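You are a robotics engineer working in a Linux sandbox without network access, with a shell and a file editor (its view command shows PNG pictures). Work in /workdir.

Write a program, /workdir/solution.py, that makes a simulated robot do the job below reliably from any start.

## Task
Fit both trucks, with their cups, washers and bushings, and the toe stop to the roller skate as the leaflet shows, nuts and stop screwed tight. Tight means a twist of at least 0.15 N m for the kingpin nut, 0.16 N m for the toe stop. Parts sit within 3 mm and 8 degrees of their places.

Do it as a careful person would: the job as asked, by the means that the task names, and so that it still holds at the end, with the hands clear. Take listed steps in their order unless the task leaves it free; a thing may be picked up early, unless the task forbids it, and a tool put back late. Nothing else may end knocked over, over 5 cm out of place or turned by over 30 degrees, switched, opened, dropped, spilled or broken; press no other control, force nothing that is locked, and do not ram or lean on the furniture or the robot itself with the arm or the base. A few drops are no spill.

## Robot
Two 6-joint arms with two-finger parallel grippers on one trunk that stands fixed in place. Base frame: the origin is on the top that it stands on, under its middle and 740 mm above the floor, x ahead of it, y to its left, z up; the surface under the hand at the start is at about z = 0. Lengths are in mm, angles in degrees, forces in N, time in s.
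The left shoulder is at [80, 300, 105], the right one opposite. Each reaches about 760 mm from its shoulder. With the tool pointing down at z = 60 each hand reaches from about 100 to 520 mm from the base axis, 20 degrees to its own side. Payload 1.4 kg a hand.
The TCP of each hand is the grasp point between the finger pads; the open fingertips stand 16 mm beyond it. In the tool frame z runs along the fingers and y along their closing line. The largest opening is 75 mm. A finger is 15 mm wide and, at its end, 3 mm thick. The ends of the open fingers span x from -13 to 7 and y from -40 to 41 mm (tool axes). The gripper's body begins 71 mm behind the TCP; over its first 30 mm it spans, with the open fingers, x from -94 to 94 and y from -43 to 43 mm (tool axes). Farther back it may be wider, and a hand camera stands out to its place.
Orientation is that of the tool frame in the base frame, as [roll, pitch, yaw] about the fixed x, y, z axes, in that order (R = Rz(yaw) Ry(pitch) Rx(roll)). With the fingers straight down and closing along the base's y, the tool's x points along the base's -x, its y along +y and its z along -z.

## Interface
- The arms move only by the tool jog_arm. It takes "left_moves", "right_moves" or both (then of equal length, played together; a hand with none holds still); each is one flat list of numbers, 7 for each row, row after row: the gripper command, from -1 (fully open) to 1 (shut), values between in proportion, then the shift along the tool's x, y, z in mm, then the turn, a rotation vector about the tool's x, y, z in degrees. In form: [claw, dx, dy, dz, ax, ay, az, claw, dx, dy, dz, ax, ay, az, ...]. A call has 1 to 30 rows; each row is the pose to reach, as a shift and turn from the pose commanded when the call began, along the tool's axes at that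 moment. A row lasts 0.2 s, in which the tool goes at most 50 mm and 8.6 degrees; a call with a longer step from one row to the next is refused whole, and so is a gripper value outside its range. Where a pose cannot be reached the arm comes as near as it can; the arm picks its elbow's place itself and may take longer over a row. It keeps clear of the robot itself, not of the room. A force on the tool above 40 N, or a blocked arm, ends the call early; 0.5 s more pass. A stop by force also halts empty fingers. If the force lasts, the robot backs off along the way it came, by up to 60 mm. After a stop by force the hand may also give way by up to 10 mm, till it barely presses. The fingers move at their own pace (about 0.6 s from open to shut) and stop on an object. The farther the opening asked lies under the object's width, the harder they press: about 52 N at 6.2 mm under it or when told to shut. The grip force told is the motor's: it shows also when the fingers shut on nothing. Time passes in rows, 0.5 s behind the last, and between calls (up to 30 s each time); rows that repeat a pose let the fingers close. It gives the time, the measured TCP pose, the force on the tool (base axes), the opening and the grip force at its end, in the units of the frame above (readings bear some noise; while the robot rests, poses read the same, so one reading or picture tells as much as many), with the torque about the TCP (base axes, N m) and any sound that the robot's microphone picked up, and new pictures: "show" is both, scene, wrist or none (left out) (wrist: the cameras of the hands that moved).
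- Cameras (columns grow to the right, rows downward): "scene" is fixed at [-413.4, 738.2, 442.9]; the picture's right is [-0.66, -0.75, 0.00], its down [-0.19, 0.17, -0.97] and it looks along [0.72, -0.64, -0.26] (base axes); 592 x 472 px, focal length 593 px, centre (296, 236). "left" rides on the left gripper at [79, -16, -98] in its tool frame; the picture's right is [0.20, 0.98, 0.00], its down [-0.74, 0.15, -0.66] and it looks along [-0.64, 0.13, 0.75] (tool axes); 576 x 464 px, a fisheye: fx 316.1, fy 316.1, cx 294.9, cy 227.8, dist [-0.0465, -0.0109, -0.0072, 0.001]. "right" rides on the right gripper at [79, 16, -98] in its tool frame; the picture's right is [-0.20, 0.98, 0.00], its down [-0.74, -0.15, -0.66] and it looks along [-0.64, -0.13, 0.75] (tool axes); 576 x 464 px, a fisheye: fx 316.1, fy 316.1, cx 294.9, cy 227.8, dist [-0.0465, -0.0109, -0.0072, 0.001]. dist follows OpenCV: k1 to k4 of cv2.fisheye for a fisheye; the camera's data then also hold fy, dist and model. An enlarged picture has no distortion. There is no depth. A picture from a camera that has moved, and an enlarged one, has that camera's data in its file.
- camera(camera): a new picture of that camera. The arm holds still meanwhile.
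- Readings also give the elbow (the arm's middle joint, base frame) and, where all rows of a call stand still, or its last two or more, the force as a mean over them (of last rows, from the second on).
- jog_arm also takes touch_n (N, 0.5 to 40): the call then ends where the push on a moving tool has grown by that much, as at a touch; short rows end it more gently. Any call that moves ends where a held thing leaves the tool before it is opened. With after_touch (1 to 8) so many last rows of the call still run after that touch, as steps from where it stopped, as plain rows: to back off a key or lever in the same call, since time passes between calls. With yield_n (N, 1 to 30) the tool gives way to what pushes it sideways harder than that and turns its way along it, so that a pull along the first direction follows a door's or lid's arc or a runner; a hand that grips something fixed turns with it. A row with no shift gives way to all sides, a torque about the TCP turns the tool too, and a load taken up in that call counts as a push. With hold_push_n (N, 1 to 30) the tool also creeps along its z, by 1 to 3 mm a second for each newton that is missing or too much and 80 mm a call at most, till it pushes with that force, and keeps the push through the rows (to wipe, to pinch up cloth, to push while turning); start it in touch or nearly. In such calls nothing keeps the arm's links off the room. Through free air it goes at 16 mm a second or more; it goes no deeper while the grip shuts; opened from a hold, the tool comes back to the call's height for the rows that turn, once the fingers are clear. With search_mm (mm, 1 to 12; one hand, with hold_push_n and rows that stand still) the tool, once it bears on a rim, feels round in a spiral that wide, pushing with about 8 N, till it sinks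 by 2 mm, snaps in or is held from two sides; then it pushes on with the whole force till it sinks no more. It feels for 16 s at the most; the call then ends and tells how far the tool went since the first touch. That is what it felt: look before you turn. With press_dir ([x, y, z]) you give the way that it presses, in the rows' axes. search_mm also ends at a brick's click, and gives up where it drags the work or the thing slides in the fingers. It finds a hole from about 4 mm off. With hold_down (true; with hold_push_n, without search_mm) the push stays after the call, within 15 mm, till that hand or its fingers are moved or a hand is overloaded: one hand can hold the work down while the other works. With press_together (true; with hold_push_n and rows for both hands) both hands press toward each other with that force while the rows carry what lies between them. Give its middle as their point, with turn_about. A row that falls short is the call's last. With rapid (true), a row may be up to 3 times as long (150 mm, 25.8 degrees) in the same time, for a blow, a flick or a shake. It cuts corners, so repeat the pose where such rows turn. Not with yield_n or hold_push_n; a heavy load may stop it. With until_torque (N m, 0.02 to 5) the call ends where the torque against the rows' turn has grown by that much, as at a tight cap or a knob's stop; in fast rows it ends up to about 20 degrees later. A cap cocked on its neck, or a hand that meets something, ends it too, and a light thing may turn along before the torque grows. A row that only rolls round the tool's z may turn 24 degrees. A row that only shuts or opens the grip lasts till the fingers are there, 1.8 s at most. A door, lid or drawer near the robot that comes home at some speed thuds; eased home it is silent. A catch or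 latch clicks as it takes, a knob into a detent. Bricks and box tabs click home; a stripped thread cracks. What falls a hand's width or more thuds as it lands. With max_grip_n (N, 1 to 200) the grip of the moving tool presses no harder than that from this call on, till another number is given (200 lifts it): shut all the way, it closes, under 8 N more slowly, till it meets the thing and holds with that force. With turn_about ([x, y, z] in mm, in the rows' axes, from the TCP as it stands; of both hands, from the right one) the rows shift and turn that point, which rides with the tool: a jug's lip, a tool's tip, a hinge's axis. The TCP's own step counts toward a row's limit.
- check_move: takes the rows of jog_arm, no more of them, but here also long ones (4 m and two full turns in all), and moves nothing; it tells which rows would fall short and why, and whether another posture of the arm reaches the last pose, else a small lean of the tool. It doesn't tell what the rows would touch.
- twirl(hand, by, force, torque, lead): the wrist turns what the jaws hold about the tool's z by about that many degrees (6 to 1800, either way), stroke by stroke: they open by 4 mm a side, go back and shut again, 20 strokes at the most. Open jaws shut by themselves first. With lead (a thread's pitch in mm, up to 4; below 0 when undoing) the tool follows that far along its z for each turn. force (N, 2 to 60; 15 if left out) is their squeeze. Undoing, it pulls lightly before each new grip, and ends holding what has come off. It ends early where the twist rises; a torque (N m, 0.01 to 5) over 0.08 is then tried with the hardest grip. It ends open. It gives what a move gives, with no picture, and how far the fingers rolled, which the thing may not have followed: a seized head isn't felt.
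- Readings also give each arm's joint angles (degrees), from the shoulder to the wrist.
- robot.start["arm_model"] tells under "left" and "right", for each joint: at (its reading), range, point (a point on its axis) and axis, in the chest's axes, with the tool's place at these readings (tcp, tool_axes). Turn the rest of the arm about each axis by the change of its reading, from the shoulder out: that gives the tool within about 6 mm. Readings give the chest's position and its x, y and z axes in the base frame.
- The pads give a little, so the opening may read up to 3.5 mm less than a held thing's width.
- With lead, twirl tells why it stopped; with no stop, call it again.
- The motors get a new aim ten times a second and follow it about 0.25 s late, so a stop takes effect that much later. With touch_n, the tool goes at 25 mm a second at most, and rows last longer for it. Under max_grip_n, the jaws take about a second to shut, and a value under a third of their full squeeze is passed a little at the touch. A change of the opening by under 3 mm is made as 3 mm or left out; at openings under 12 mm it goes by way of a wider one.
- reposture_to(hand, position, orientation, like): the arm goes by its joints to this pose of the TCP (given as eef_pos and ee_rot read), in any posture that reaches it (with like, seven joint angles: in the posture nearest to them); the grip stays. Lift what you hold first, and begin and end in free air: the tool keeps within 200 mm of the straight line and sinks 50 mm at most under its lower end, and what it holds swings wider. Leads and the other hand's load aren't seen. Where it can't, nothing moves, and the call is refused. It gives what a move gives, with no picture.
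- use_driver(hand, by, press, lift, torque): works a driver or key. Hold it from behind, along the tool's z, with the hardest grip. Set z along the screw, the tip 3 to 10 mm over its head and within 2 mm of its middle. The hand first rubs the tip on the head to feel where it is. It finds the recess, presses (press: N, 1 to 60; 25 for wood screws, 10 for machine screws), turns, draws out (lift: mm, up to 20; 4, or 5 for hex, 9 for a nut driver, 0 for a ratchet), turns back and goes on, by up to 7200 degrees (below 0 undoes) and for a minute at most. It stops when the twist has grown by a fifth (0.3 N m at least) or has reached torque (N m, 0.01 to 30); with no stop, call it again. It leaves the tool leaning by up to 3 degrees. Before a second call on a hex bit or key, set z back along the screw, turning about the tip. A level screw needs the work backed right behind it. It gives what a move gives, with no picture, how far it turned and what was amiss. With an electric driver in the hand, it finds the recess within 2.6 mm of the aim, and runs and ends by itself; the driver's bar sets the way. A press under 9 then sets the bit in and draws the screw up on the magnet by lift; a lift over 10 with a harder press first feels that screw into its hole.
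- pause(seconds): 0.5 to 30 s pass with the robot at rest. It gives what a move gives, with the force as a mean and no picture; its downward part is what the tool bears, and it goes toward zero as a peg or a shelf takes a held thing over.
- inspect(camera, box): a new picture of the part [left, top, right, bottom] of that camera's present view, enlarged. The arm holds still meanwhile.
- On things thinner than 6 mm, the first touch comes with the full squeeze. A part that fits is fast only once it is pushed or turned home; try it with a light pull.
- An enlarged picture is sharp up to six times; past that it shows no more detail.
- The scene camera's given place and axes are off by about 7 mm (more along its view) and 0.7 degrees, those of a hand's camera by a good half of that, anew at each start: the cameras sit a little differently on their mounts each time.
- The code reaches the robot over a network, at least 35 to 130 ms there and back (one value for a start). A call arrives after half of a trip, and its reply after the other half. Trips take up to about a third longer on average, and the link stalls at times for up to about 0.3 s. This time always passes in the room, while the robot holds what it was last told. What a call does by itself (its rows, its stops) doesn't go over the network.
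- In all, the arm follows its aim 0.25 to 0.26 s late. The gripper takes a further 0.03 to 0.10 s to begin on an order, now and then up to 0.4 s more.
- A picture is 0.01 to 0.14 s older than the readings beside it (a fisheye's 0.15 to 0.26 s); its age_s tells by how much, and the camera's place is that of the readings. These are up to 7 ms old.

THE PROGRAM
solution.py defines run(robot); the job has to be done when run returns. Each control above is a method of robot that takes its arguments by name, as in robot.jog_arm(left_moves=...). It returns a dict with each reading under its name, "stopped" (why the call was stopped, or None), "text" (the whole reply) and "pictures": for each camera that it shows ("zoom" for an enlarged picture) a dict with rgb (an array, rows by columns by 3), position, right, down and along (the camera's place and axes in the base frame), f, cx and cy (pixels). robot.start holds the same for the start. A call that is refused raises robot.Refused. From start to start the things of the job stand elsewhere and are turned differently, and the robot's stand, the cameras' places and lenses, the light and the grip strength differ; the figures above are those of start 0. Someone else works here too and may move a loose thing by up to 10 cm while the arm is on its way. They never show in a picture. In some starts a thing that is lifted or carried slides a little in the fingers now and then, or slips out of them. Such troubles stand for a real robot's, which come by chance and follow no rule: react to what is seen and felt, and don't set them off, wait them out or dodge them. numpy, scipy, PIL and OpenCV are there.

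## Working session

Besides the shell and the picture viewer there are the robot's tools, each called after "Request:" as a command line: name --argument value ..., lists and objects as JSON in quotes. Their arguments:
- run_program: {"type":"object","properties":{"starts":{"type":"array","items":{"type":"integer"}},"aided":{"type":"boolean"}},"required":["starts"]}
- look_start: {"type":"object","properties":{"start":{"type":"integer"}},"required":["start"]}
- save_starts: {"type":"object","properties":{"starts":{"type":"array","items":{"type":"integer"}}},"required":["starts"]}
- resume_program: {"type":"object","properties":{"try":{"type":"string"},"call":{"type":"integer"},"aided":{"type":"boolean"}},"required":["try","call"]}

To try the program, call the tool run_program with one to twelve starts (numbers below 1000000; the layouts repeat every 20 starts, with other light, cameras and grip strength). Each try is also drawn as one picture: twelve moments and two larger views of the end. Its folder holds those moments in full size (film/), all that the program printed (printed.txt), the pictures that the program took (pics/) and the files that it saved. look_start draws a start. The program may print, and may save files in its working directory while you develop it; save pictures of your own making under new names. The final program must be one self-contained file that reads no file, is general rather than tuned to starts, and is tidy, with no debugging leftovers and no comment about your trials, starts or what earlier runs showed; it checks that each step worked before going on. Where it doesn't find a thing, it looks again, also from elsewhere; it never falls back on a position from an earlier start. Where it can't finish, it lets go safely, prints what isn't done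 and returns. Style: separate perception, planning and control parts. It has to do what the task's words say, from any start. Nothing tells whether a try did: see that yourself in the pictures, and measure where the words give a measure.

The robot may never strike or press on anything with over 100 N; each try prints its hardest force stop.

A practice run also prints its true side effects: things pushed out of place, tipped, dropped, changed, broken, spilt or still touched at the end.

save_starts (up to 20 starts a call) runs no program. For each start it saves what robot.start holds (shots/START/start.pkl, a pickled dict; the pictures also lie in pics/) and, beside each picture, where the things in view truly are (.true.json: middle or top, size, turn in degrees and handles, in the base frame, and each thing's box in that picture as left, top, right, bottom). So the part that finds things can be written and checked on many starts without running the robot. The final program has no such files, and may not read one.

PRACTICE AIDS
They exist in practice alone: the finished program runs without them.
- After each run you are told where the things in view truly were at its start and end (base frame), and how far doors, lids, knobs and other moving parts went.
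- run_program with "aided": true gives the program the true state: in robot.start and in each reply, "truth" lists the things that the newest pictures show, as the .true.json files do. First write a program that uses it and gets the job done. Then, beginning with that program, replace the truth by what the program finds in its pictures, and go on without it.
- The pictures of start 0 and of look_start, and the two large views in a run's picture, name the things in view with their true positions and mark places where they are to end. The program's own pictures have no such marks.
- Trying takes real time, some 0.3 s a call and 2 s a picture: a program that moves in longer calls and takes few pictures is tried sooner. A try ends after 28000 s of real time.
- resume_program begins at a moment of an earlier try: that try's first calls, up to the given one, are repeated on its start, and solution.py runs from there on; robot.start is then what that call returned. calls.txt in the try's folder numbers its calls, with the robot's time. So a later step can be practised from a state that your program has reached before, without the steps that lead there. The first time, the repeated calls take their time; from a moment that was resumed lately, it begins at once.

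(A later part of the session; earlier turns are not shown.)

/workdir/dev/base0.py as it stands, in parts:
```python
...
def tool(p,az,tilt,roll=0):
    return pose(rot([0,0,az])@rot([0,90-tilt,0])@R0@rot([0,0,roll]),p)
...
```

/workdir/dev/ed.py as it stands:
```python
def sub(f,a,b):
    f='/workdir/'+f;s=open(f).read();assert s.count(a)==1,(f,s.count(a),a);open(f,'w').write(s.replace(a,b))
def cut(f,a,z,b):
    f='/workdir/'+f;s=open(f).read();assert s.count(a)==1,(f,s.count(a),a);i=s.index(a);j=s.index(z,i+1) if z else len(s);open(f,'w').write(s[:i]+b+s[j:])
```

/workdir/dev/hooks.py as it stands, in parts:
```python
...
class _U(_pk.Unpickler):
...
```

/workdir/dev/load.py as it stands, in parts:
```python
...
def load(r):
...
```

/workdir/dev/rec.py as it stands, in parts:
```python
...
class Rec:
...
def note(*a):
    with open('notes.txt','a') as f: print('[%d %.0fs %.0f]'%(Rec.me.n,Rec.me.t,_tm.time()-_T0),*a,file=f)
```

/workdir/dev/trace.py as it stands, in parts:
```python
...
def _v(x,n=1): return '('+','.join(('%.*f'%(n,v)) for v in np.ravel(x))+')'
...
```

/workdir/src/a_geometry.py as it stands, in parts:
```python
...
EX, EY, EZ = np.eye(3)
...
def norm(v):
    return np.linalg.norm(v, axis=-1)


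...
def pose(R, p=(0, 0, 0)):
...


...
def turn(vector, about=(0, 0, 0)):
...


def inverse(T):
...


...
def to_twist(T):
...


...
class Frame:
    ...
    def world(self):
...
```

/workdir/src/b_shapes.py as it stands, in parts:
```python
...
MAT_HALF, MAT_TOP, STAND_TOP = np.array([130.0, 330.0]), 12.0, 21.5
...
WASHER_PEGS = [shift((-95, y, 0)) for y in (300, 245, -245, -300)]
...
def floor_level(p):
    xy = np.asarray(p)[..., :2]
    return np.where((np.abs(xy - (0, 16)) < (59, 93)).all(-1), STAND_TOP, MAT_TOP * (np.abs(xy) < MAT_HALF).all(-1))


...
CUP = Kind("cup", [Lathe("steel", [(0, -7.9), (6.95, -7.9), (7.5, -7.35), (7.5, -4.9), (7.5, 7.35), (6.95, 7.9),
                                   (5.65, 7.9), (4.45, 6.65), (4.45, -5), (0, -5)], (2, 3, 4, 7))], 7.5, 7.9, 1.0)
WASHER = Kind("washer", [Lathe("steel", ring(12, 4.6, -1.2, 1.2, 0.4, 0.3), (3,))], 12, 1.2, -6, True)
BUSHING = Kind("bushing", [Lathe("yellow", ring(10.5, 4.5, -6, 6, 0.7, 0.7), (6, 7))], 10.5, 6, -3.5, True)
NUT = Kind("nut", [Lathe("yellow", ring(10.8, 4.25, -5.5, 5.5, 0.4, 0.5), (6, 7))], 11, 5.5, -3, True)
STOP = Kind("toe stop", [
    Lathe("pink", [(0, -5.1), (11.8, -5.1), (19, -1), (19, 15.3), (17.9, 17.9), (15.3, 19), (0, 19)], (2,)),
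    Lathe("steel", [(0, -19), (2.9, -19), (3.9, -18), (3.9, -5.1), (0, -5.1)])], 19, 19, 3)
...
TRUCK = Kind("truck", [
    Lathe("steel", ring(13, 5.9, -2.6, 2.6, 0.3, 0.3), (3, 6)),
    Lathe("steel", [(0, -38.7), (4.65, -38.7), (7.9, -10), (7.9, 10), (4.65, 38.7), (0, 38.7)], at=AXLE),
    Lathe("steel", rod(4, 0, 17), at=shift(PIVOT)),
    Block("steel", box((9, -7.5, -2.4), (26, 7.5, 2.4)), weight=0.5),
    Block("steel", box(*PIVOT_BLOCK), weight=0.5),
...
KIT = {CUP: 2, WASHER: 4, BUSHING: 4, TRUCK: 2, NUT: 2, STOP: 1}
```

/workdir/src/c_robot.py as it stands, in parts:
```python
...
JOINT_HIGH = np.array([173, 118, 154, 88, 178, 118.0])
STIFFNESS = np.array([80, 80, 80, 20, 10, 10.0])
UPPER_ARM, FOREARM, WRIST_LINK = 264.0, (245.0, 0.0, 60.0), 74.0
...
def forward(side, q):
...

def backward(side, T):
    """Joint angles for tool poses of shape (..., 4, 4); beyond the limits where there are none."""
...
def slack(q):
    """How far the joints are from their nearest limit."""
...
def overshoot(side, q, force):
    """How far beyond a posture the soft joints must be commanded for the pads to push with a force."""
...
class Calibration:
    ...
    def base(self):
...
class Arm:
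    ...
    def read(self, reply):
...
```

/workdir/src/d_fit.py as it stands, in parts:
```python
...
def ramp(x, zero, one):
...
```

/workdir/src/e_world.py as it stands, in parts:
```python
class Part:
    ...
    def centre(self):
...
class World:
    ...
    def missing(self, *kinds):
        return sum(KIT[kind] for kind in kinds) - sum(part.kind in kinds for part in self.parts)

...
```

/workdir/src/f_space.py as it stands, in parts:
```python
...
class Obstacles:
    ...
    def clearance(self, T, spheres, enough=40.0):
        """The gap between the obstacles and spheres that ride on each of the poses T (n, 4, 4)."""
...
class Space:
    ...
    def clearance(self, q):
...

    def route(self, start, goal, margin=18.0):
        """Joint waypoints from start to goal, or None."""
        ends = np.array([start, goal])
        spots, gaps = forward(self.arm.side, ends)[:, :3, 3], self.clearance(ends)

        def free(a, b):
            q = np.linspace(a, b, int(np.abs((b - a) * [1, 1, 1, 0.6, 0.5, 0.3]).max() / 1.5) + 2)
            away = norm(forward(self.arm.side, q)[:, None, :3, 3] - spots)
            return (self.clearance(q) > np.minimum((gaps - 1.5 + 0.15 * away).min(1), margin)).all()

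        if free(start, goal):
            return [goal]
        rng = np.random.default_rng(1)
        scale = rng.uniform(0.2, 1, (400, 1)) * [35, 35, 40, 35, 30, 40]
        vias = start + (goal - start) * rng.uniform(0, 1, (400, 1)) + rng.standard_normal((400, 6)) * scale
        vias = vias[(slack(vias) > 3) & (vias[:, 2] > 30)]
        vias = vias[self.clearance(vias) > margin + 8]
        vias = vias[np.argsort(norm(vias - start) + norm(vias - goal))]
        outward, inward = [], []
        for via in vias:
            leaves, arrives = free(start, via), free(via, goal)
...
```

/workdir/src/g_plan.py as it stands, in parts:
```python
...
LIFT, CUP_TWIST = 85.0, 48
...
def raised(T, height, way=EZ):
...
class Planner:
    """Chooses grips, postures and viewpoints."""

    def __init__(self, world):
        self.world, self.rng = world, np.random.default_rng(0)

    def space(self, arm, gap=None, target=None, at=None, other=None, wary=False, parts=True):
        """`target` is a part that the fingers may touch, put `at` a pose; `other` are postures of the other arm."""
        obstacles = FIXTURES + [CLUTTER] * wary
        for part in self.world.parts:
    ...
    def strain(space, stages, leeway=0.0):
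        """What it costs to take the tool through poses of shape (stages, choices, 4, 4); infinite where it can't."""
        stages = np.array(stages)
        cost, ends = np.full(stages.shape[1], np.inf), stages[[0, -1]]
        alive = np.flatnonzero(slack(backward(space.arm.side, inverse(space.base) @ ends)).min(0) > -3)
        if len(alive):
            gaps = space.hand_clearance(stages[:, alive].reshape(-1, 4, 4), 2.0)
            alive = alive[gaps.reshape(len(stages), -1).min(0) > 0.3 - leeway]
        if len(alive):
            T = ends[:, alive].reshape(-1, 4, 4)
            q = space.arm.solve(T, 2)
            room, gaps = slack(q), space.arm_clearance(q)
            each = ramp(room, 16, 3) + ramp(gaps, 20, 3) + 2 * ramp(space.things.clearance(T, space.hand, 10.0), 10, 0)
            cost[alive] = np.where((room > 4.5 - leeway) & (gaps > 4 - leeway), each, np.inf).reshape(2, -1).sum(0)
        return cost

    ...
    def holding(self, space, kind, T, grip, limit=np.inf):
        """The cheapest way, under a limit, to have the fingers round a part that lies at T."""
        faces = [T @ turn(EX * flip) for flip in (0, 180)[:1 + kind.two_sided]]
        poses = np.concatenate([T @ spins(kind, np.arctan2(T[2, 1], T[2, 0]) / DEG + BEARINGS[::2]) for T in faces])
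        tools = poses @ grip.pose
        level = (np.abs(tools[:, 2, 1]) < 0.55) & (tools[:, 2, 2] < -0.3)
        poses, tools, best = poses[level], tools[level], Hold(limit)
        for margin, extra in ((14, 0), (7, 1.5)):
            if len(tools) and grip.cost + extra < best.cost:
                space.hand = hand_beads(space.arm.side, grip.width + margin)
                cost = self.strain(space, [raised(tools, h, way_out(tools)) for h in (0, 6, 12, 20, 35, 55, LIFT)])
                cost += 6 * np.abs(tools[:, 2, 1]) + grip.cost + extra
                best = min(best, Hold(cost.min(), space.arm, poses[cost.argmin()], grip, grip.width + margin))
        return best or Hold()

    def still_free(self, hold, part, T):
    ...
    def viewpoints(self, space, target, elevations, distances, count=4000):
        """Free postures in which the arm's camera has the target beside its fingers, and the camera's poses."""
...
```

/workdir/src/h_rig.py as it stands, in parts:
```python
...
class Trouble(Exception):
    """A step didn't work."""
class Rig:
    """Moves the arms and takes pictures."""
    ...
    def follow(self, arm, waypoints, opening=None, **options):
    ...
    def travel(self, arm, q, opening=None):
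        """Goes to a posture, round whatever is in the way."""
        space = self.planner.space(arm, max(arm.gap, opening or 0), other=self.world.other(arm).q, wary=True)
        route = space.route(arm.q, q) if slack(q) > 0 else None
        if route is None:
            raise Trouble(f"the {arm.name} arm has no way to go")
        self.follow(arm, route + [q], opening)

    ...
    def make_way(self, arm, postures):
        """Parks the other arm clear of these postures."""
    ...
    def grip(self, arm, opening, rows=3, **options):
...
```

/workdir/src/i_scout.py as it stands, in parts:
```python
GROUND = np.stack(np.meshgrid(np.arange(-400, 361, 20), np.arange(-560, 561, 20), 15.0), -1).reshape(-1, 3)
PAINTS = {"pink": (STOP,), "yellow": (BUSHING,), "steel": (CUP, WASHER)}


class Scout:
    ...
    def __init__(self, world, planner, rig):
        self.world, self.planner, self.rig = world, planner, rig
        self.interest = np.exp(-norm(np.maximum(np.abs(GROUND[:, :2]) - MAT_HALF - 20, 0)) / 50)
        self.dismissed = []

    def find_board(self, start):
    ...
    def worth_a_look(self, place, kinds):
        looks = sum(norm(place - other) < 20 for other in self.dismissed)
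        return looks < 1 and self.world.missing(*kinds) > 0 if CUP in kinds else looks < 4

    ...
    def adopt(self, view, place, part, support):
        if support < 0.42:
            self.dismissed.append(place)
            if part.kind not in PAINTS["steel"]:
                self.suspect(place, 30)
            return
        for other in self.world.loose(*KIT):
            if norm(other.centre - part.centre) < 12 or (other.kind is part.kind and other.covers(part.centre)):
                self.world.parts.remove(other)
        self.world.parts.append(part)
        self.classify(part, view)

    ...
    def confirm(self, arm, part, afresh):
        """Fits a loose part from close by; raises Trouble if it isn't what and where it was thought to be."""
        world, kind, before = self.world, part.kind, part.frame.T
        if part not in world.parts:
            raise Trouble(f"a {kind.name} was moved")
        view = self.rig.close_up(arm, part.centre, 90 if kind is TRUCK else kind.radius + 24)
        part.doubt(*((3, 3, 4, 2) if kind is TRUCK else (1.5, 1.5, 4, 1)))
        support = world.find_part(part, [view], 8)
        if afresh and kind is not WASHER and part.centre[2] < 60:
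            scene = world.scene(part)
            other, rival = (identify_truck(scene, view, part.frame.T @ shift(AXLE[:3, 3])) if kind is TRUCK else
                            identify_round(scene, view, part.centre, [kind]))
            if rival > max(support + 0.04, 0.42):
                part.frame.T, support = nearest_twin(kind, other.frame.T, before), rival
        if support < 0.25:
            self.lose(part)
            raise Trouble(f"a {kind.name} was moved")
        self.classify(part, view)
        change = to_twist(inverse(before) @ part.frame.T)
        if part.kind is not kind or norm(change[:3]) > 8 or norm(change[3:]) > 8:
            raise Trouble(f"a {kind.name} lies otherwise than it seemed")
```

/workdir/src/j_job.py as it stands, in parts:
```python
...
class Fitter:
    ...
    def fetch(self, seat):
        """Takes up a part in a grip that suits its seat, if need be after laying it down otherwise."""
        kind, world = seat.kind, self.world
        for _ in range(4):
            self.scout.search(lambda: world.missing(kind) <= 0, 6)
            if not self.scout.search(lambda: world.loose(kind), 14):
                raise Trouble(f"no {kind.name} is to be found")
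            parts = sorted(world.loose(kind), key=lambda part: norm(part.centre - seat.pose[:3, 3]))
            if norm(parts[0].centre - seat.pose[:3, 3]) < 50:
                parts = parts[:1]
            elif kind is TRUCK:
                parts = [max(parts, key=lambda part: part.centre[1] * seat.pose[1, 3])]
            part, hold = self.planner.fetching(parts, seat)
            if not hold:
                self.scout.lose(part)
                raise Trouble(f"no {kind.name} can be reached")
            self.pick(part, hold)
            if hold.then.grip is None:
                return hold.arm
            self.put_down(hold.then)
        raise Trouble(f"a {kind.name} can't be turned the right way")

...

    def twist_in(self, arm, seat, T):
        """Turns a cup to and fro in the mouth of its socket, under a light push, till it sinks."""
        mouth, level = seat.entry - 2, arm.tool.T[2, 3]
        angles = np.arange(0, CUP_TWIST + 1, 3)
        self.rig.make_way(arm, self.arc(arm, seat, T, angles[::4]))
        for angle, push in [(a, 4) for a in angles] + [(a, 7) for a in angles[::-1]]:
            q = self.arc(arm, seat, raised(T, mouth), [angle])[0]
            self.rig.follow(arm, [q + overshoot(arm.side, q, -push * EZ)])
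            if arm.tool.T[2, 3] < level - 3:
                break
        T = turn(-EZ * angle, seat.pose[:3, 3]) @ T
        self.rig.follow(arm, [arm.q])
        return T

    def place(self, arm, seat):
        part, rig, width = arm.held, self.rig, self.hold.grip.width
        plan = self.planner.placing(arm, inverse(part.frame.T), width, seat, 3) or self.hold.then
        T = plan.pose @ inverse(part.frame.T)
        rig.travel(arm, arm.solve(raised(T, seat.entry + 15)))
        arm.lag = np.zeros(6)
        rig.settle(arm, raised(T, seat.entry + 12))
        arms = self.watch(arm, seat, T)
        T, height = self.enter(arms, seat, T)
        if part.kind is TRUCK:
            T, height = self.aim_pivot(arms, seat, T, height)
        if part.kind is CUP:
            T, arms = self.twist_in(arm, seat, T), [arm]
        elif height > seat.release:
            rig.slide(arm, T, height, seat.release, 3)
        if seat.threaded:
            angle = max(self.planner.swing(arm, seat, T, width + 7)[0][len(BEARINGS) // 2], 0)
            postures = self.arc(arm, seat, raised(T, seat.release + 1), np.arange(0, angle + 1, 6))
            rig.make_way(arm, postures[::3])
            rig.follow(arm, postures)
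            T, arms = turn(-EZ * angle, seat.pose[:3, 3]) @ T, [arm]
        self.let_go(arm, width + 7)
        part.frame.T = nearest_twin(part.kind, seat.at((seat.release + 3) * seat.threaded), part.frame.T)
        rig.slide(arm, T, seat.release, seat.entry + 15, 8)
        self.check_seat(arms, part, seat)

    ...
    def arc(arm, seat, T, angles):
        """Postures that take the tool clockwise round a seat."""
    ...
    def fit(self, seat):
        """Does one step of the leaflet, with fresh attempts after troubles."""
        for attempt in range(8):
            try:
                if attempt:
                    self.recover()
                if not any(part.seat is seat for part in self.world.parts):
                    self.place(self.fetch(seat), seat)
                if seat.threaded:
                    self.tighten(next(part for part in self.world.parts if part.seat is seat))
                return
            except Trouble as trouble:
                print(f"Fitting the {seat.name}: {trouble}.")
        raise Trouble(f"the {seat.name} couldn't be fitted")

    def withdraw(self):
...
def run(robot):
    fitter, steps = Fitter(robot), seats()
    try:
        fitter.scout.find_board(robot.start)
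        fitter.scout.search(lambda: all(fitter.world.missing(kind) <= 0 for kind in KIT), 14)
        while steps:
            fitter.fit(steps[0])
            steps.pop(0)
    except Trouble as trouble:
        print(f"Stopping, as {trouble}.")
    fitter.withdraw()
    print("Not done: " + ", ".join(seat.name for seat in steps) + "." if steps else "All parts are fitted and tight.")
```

```bash
cd /workdir && cat > e1.py <<'E'
exec(open('dev/ed.py').read())
sub('src/c_robot.py','[80, 80, 80, 20, 10, 10.0]','[80, 80, 80, 10, 10, 10.0]')
cut('src/f_space.py','        rng = np.random.default_rng(1)',None,'''        scale = rng.uniform(0.2, 1, (600, 1)) * [35, 35, 40, 35, 30, 40]
        vias = start + (goal - start) * rng.uniform(0, 1, (600, 1)) + rng.standard_normal((600, 6)) * scale
        vias = vias[(slack(vias) > 3) & (vias[:, 2] > 30)]
        vias = vias[self.clearance(vias) > margin + 8]
        trees = [[start]], [[goal]]
        for via in vias[np.argsort(norm(vias - start) + norm(vias - goal))]:
            paths = []
            for tree in trees:
                near = sorted(tree[1:], key=lambda path: norm(path[-1] - via) + 15 * len(path))[:2]
                paths.append(next((path + [via] for path in tree[:1] + near if free(path[-1], via)), None))
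                tree += filter(None, paths[-1:])
            if all(paths):
                return paths[0][1:] + paths[1][-2::-1]
        return None
''')
sub('src/f_space.py','def route(self, start, goal, margin=18.0):\n        """Joint waypoints from start to goal, or None."""','def route(self, start, goal, rng, margin=18.0):\n        """Joint waypoints from start to goal, found by growing paths from both ends, or None."""')
sub('src/h_rig.py','space.route(arm.q, q)','space.route(arm.q, q, self.planner.rng)')
sub('src/b_shapes.py','''    return np.where((np.abs(xy - (0, 16)) < (59, 93)).all(-1), STAND_TOP, MAT_TOP * (np.abs(xy) < MAT_HALF).all(-1))''','''    on_peg = norm(xy[..., None, :] - np.array(WASHER_PEGS)[:, :2, 3]).min(-1) < 16
    on_stand = (np.abs(xy - (0, 16)) < (59, 93)).all(-1)
    return np.where(on_peg | on_stand, STAND_TOP, MAT_TOP * (np.abs(xy) < MAT_HALF).all(-1))''')
sub('src/e_world.py','''        return sum(KIT[kind] for kind in kinds) - sum(part.kind in kinds for part in self.parts)''','''        return max(KIT[kind] - sum(part.kind is kind for part in self.parts) for kind in kinds)''')
sub('src/i_scout.py','''        return looks < 1 and self.world.missing(*kinds) > 0 if CUP in kinds else looks < 4''','''        return looks < ((0, 2) if CUP in kinds else (1, 4))[self.world.missing(*kinds, *LOOKALIKES.get(kinds[0], ())) > 0]''')
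sub('src/i_scout.py','''"steel": (CUP, WASHER)}
''','''"steel": (CUP, WASHER)}
LOOKALIKES = {STOP: (TRUCK,), BUSHING: (NUT,)}
''')
sub('src/i_scout.py','''        self.interest = np.exp(-norm(np.maximum(np.abs(GROUND[:, :2]) - MAT_HALF - 20, 0)) / 50)
        self.dismissed = []
''','''        self.start_afresh(50)

    def start_afresh(self, spread_mm):
        self.interest = np.exp(-norm(np.maximum(np.abs(GROUND[:, :2]) - MAT_HALF - 20, 0)) / spread_mm)
        self.dismissed = []
''')
sub('src/i_scout.py','        if support < 0.42:\n            self.dismissed','        if support < (0.5 if part.kind is WASHER else 0.42):\n            self.dismissed')
sub('src/i_scout.py','if afresh and kind is not WASHER and part.centre[2] < 60:','if afresh and part.centre[2] < 60:')
sub('src/i_scout.py','        if support < 0.25:','        if support < (0.36 if afresh else 0.22):')
sub('src/j_job.py','''                raise Trouble(f"no {kind.name} is to be found")''','''                self.scout.start_afresh(150)
                raise Trouble(f"no {kind.name} is to be found")''')
sub('src/j_job.py','all(fitter.world.missing(kind) <= 0 for kind in KIT)','fitter.world.missing(*KIT) <= 0')
sub('src/g_plan.py','''        self.world, self.rng = world, np.random.default_rng(0)
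''','''        self.world, self.rng = world, np.random.default_rng(0)
        self.failed = []
''')
sub('src/g_plan.py','"""Chooses grips, postures and viewpoints."""','"""Chooses grips, postures and viewpoints, shunning holds like those that have `failed`."""')
sub('src/g_plan.py','''                cost += 6 * np.abs(tools[:, 2, 1]) + grip.cost + extra
''','''                cost += 6 * np.abs(tools[:, 2, 1]) + grip.cost + extra
                for hold in self.failed:
                    cost += 2 * (hold.arm is space.arm) * ramp(norm(to_twist(inverse(hold.pose @ hold.grip.pose) @ tools)), 60, 0)
''')
sub('src/g_plan.py','''            each = ramp(room, 16, 3) + ramp(gaps, 20, 3) + 2 * ramp(space.things.clearance(T, space.hand, 10.0), 10, 0)
''','''            each = ramp(room, 13, 3) + ramp(gaps, 20, 3) + 2 * ramp(space.things.clearance(T, space.hand, 10.0), 10, 0)
            each += ramp(space.arm.side * (space.base[1, 3] - T[:, 1, 3]), 0, 150)
''')
sub('src/j_job.py','''                print(f"Fitting the {seat.name}: {trouble}.")
''','''                print(f"Fitting the {seat.name}: {trouble}.")
                self.planner.failed += filter(None, [self.hold])
''')
sub('src/j_job.py','''        for attempt in range(8):
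''','''        self.planner.failed = []
        for attempt in range(8):
''')
cut('src/j_job.py','    def twist_in(','    def place(','''    def twist_in(self, arm, seat, T):
        """Turns a cup to and fro in the mouth of its socket, pushing ever harder, till it has sunk."""
        mouth, level, angles = seat.entry - 2, arm.tool.T[2, 3], np.linspace(0, CUP_TWIST, 16)
        self.rig.make_way(arm, self.arc(arm, seat, T, angles[::5]))
        for push, part_turn in zip((6, 6, 10, 10, 16, 16, 24, 24), np.tile(np.r_[angles, angles[::-1]], 2).reshape(8, -1)):
            postures = self.arc(arm, seat, raised(T, mouth - 2), part_turn)
            self.rig.follow(arm, [q + overshoot(arm.side, q, -push * EZ) for q in postures])
            self.rig.follow(arm, [arm.q + overshoot(arm.side, arm.q, -EZ)])
            if arm.tool.T[2, 3] < min(level - 4.2, T[2, 3] + 2) or arm.tool.T[2, 3] < T[2, 3] + 0.7:
                break
        return turn(-EZ * part_turn[-1], seat.pose[:3, 3]) @ T

''')
E
python3 e1.py && cat > x6.py <<'E'

def run(robot):
    import glob
    Rec.me.n,f=_U(open('/workdir/runs/015_start22/cp_0155.pkl','rb')).load()
    rig=f.rig;arm=f.world.arms[1];q0=np.array([0,2.5,84,52,89,-6.]);rig.follow(arm,[q0]);rng=np.random.default_rng(0)
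    d=backward(-1,raised(forward(-1,q0),8))-q0;s=np.where(d>0.1,1,-1);p=s*np.maximum(np.abs(d),2.0);p3=s*np.maximum(np.abs(1.5*d),3)
    V=dict(A=[d-Rig.RUN_UP]*2+[d,d,.4*d,0*d,0*d],B=[p,p,p,0*p,0*p],C=[p,p,p,.5*p,0*p,0*p],D=[p*k for k in (1,1,1,.8,.6,.4,.2,0,0)],E=[p*k for k in (1,1,-.6,-.6,.5,.5,-.4,-.4,.3,.3,-.2,-.2,.1,0)],F=[p3*k for k in (1,1,1,.66,.33,0,0)])
    for k,v in V.items():
        D=[]
        for i in range(8):
            q=q0+rng.uniform(-.5,.5,6);rig.follow(arm,q+np.array(v));D.append(np.r_[q-arm.q,(forward(-1,arm.q)-forward(-1,q))[:3,3]])
        note(k,_v(np.mean(D,0),2),_v(np.std(D,0),2))
E
sh mk.sh x6.py
```

```text
(no output)
```

Request:
resume_program --try "015_start22" --call 155 --aided true

```text
start 22: the program ran to its end; ended at 318 s after 49 calls; force stops 0; side effects: none; picture: runs/016_start22/film.png
truly, at the start (base frame, mm): pivot cup middle [273.0, 96.0, 20.0], turned 69.0 degrees; cushion washer middle [273.0, 263.0, 23.0], turned -90.0 degrees; yellow bushing middle [275.0, 218.0, 18.0], turned 66.0 degrees; skate truck middle [413.0, 253.0, 32.0], turned 90.0 degrees; yellow bushing middle [328.0, 339.0, 18.0], turned 39.0 degrees; cushion washer middle [273.0, 318.0, 23.0], turned -90.0 degrees; pivot cup middle [285.0, -95.0, 20.0], turned -113.0 degrees; cushion washer middle [273.0, -227.0, 23.0], turned -90.0 degrees; yellow bushing middle [426.0, -349.0, 6.0], turned 151.0 degrees; skate truck middle [413.0, -227.0, 32.0], turned -90.0 degrees; yellow bushing middle [219.0, -263.0, 10.0], turned 102.0 degrees; cushion washer middle [273.0, -282.0, 23.0], turned -90.0 degrees; kingpin nut middle [240.0, 44.0, 18.0], turned -85.0 degrees; kingpin nut middle [258.0, 158.0, 18.0], turned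 -23.0 degrees; toe stop middle [261.0, -34.0, 31.0], turned 54.0 degrees; right wheel of the rear truck middle [358.0, 264.0, 42.0], turned to -0.0 degrees (shut 0.0, open 360.0)
truly, at the end (base frame, mm): pivot cup middle [368.0, 93.0, 211.0], turned -44.0 degrees; cushion washer middle [273.0, 263.0, 23.0], turned -90.0 degrees; yellow bushing middle [275.0, 218.0, 18.0], turned 66.0 degrees; skate truck middle [413.0, 253.0, 32.0], turned 90.0 degrees; yellow bushing middle [328.0, 339.0, 18.0], turned 39.0 degrees; cushion washer middle [273.0, 318.0, 23.0], turned -90.0 degrees; pivot cup middle [285.0, -95.0, 20.0], turned -113.0 degrees; cushion washer middle [273.0, -227.0, 23.0], turned -90.0 degrees; yellow bushing middle [426.0, -349.0, 6.0], turned 151.0 degrees; skate truck middle [413.0, -227.0, 32.0], turned -90.0 degrees; yellow bushing middle [219.0, -263.0, 10.0], turned 102.0 degrees; cushion washer middle [273.0, -282.0, 23.0], turned -90.0 degrees; kingpin nut middle [240.0, 44.0, 18.0], turned -85.0 degrees; kingpin nut middle [258.0, 158.0, 18.0], turned -23.0 degrees; toe stop middle [261.0, -34.0, 31.0], turned 54.0 degrees; roller skate middle [368.0, 15.0, 132.0], turned -90.0 degrees
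truly, parts that move: right wheel of the rear truck turns from 0 (shut) to 360 (open) degrees: -0 at the start, -0 to -0 on the way, -0 at the end; left wheel of the front truck turns from 0 (shut) to 360 (open) degrees: -0 at the start, -0 to -0 on the way, -0 at the end
```

```bash
cd /workdir && cat runs/016*/notes.txt
```

```text
[164 226s 341] A (0.19,-0.36,0.26,-0.35,0.26,0.19,0.14,-0.68,-1.44) (0.12,0.21,0.29,0.25,0.16,0.14,0.60,0.57,0.37)
[172 240s 351] B (0.46,-0.28,0.21,-0.33,0.48,0.34,-0.08,-2.02,-1.19) (0.10,0.24,0.31,0.28,0.13,0.13,0.73,0.58,0.44)
[180 254s 364] C (0.26,-0.58,0.40,-0.41,0.28,0.26,0.74,-1.18,-2.21) (0.11,0.21,0.29,0.25,0.14,0.15,0.58,0.47,0.45)
[188 274s 381] D (0.20,-0.42,0.33,-0.38,0.24,0.24,0.35,-0.88,-1.49) (0.15,0.14,0.25,0.23,0.21,0.19,0.36,0.68,0.46)
[196 302s 403] E (-0.02,0.17,-0.40,0.24,-0.11,-0.12,-0.46,-0.09,-0.96) (0.16,0.17,0.25,0.20,0.25,0.14,0.34,0.80,0.59)
[204 318s 417] F (0.19,-0.34,0.17,-0.26,0.39,0.18,0.21,-0.34,-1.72) (0.15,0.11,0.19,0.17,0.24,0.12,0.25,0.49,0.47)
[204 318s 417] END
```

```bash
cd /workdir && ls && wc -l src/*.py && cat src/h_rig.py
```

```text
a1.py
a2.py
a3.py
a4.py
a5.py
dev
e1.py
env.py
mk.sh
mont.py
nn.sh
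old
pics
res8.pkl
runs
shots
skate.pkl
skate2.pkl
solution.py
src
start0
t1.out
t1.py
t2.py
t3.py
truckviews.pkl
v.sh
x2.py
x3.py
x4.py
x5.py
x6.py
   254 src/a_geometry.py
   125 src/b_shapes.py
   270 src/c_robot.py
   296 src/d_fit.py
   172 src/e_world.py
   141 src/e_x_spot.py
   100 src/f_space.py
   291 src/g_plan.py
   123 src/h_rig.py
   139 src/i_scout.py
   336 src/j_job.py
  2247 total


# ======================================================================================
# Control
# ======================================================================================

class Trouble(Exception):
    """A step didn't work."""


class Rig:
    """Moves the arms and takes pictures."""

    RUN_UP = np.array([1.0, 0, 0, 0, 1.5, 1.5])

    def __init__(self, robot, world, planner):
        self.robot, self.world, self.planner = robot, world, planner

    def play(self, arm, postures, opening=None, **options):
        """Commands one posture a row; gives the reason for a stop, if there was one."""
        openings = np.minimum(np.broadcast_to(arm.opening if opening is None else opening, len(postures)), WIDE_OPEN)
        postures, arm.opening = np.array(postures), openings[-1]
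        while len(postures):
            poses = forward(arm.side, postures[:30])
            twists = to_twist(inverse(arm.goal) @ poses)
            count = int(np.cumprod(norm(twists[:, :3]) < 165).sum())
            rows = np.c_[1 - 2 * openings[:count] / WIDE_OPEN, twists[:count, 3:], twists[:count, :3]]
            reply = self.robot.jog_arm(**{arm.name + "_moves": rows.ravel().tolist()}, **options)
            for step in np.diff([backward(arm.side, arm.goal), *postures[:count]], axis=0):
                arm.backlash = np.clip(arm.backlash + step / 0.35, -1, 1)
            for each in self.world.arms:
                each.read(reply)
            if reply["stopped"]:
                arm.goal = forward(arm.side, arm.q)
                return reply["stopped"]
            arm.goal, postures, openings = poses[count - 1], postures[count:], openings[count:]
            if "out of reach" in reply["text"] and np.abs(backward(arm.side, arm.goal) - arm.q).max() > 2.5:
                self.restart(arm, reply)
                return "out of reach"
        return None

    def restart(self, arm, reply):
        """Makes the commanded pose the measured one."""
        arm.goal = forward(arm.side, arm.q)
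        with contextlib.suppress(self.robot.Refused):
            arm.read(self.robot.reposture_to(hand=arm.name, position=reply[arm.name + "_eef_pos"],
                                             orientation=reply[arm.name + "_ee_rot"]))

    @staticmethod
    def glide(arm, start, end):
        """Postures from start to end that begin and end gently and keep to the limits of a row."""
        for count in itertools.count(1):
            share = 0.5 - 0.5 * np.cos(np.linspace(0.4, np.pi - 0.4, count + 1)) / np.cos(0.4)
            postures = start + (end - start) * share[:, None]
            poses = forward(arm.side, postures)
            steps = to_twist(inverse(poses[:-1]) @ poses[1:])
            if norm(steps[:, :3]).max() < 8.2 and norm(steps[:, 3:]).max() < 46:
                return list(postures[1:])

    def follow(self, arm, waypoints, opening=None, **options):
        if slack(np.array(waypoints)).min() < -3:
            raise Trouble(f"the {arm.name} arm doesn't reach that far")
        waypoints = [backward(arm.side, arm.goal), *np.clip(waypoints, JOINT_LOW + 0.2, JOINT_HIGH - 0.2)]
        stop = self.play(arm, sum((self.glide(arm, a, b) for a, b in zip(waypoints, waypoints[1:])), []),
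                         opening, **options)
        if stop:
            raise Trouble(f"the {arm.name} arm was stopped: {stop}")

    def travel(self, arm, q, opening=None):
        """Goes to a posture, round whatever is in the way."""
        space = self.planner.space(arm, max(arm.gap, opening or 0), other=self.world.other(arm).q, wary=True)
        route = space.route(arm.q, q, self.planner.rng) if slack(q) > 0 else None
        if route is None:
            raise Trouble(f"the {arm.name} arm has no way to go")
        self.follow(arm, route + [q], opening)

    def settle(self, arm, T, above=8.0):
        """Brings the tool to a pose by the same run-up each time, so that friction and backlash repeat."""
        high, middle, low = arm.solve(np.array([raised(T, share * above) for share in (1, 0.4, 0)])) + arm.lag
        self.follow(arm, [high - self.RUN_UP] * 2 + [high] * 2 + [middle, low, low])
        arm.lag = np.clip(low - arm.q, -3, 3)

    def trim(self, arm, T, tolerance=0.8):
        """Commands beyond a pose by as much as the tool stays short of it."""
        for _ in range(2):
            if norm((arm.tool.T - T)[:3, 3]) > tolerance:
                arm.lag = np.clip(backward(arm.side, arm.goal) - arm.q, -3, 3)
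                self.follow(arm, [arm.solve(T) + arm.lag])

    def slide(self, arm, T, start, end, pace=4.0, way=EZ):
        """Moves straight between two heights over a pose, `pace` mm a row."""
        heights = np.linspace(start, end, int(abs(end - start) / pace) + 2)[1:]
        self.follow(arm, arm.solve(raised(T, heights[:, None], way)) + arm.lag)

    def rise(self, arm):
        """Lifts the hand until it is clear of the table and the skate, or as far as it goes."""
        heights, T, arm.lag = np.arange(0, 101, 10), arm.tool.T, np.zeros(6)
        poses = raised(T, heights[:, None])
        reached = np.cumprod(slack(arm.solve(poses)) > 1) > 0
        gaps = np.where(reached, self.planner.space(arm, wary=True).hand_clearance(poses, 10.0), -np.inf)
        if gaps.argmax():
            self.slide(arm, T, 0, heights[gaps.argmax()], 8)

    def make_way(self, arm, postures):
        """Parks the other arm clear of these postures."""
        other = self.world.other(arm)
        parked = self.planner.parking(other, np.vstack([postures, arm.q]))
        if norm(other.q - parked) > 6:
            self.travel(other, parked)

    def grip(self, arm, opening, rows=3, **options):
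        self.follow(arm, [backward(arm.side, arm.goal)] * rows, opening, **options)

    def picture(self, arm):
        return Picture(self.robot.camera(camera=arm.name)["pictures"][arm.name], arm.camera, arm.cast)

    def close_up(self, arm, centre, radius):
        """An enlarged picture of a sphere."""
        sight = apply(inverse(arm.camera.world), centre)
        half = np.clip(arm.lens.focal[0] * radius / norm(sight), 40, 200)
        middle = np.clip(arm.lens.pixels(sight), half, arm.lens.size - half)
        corners = [int(v) for v in (*(middle - half), *(middle + half))]
        return Picture(self.robot.inspect(camera=arm.name, box=corners)["pictures"]["zoom"], arm.camera, arm.cast)
```

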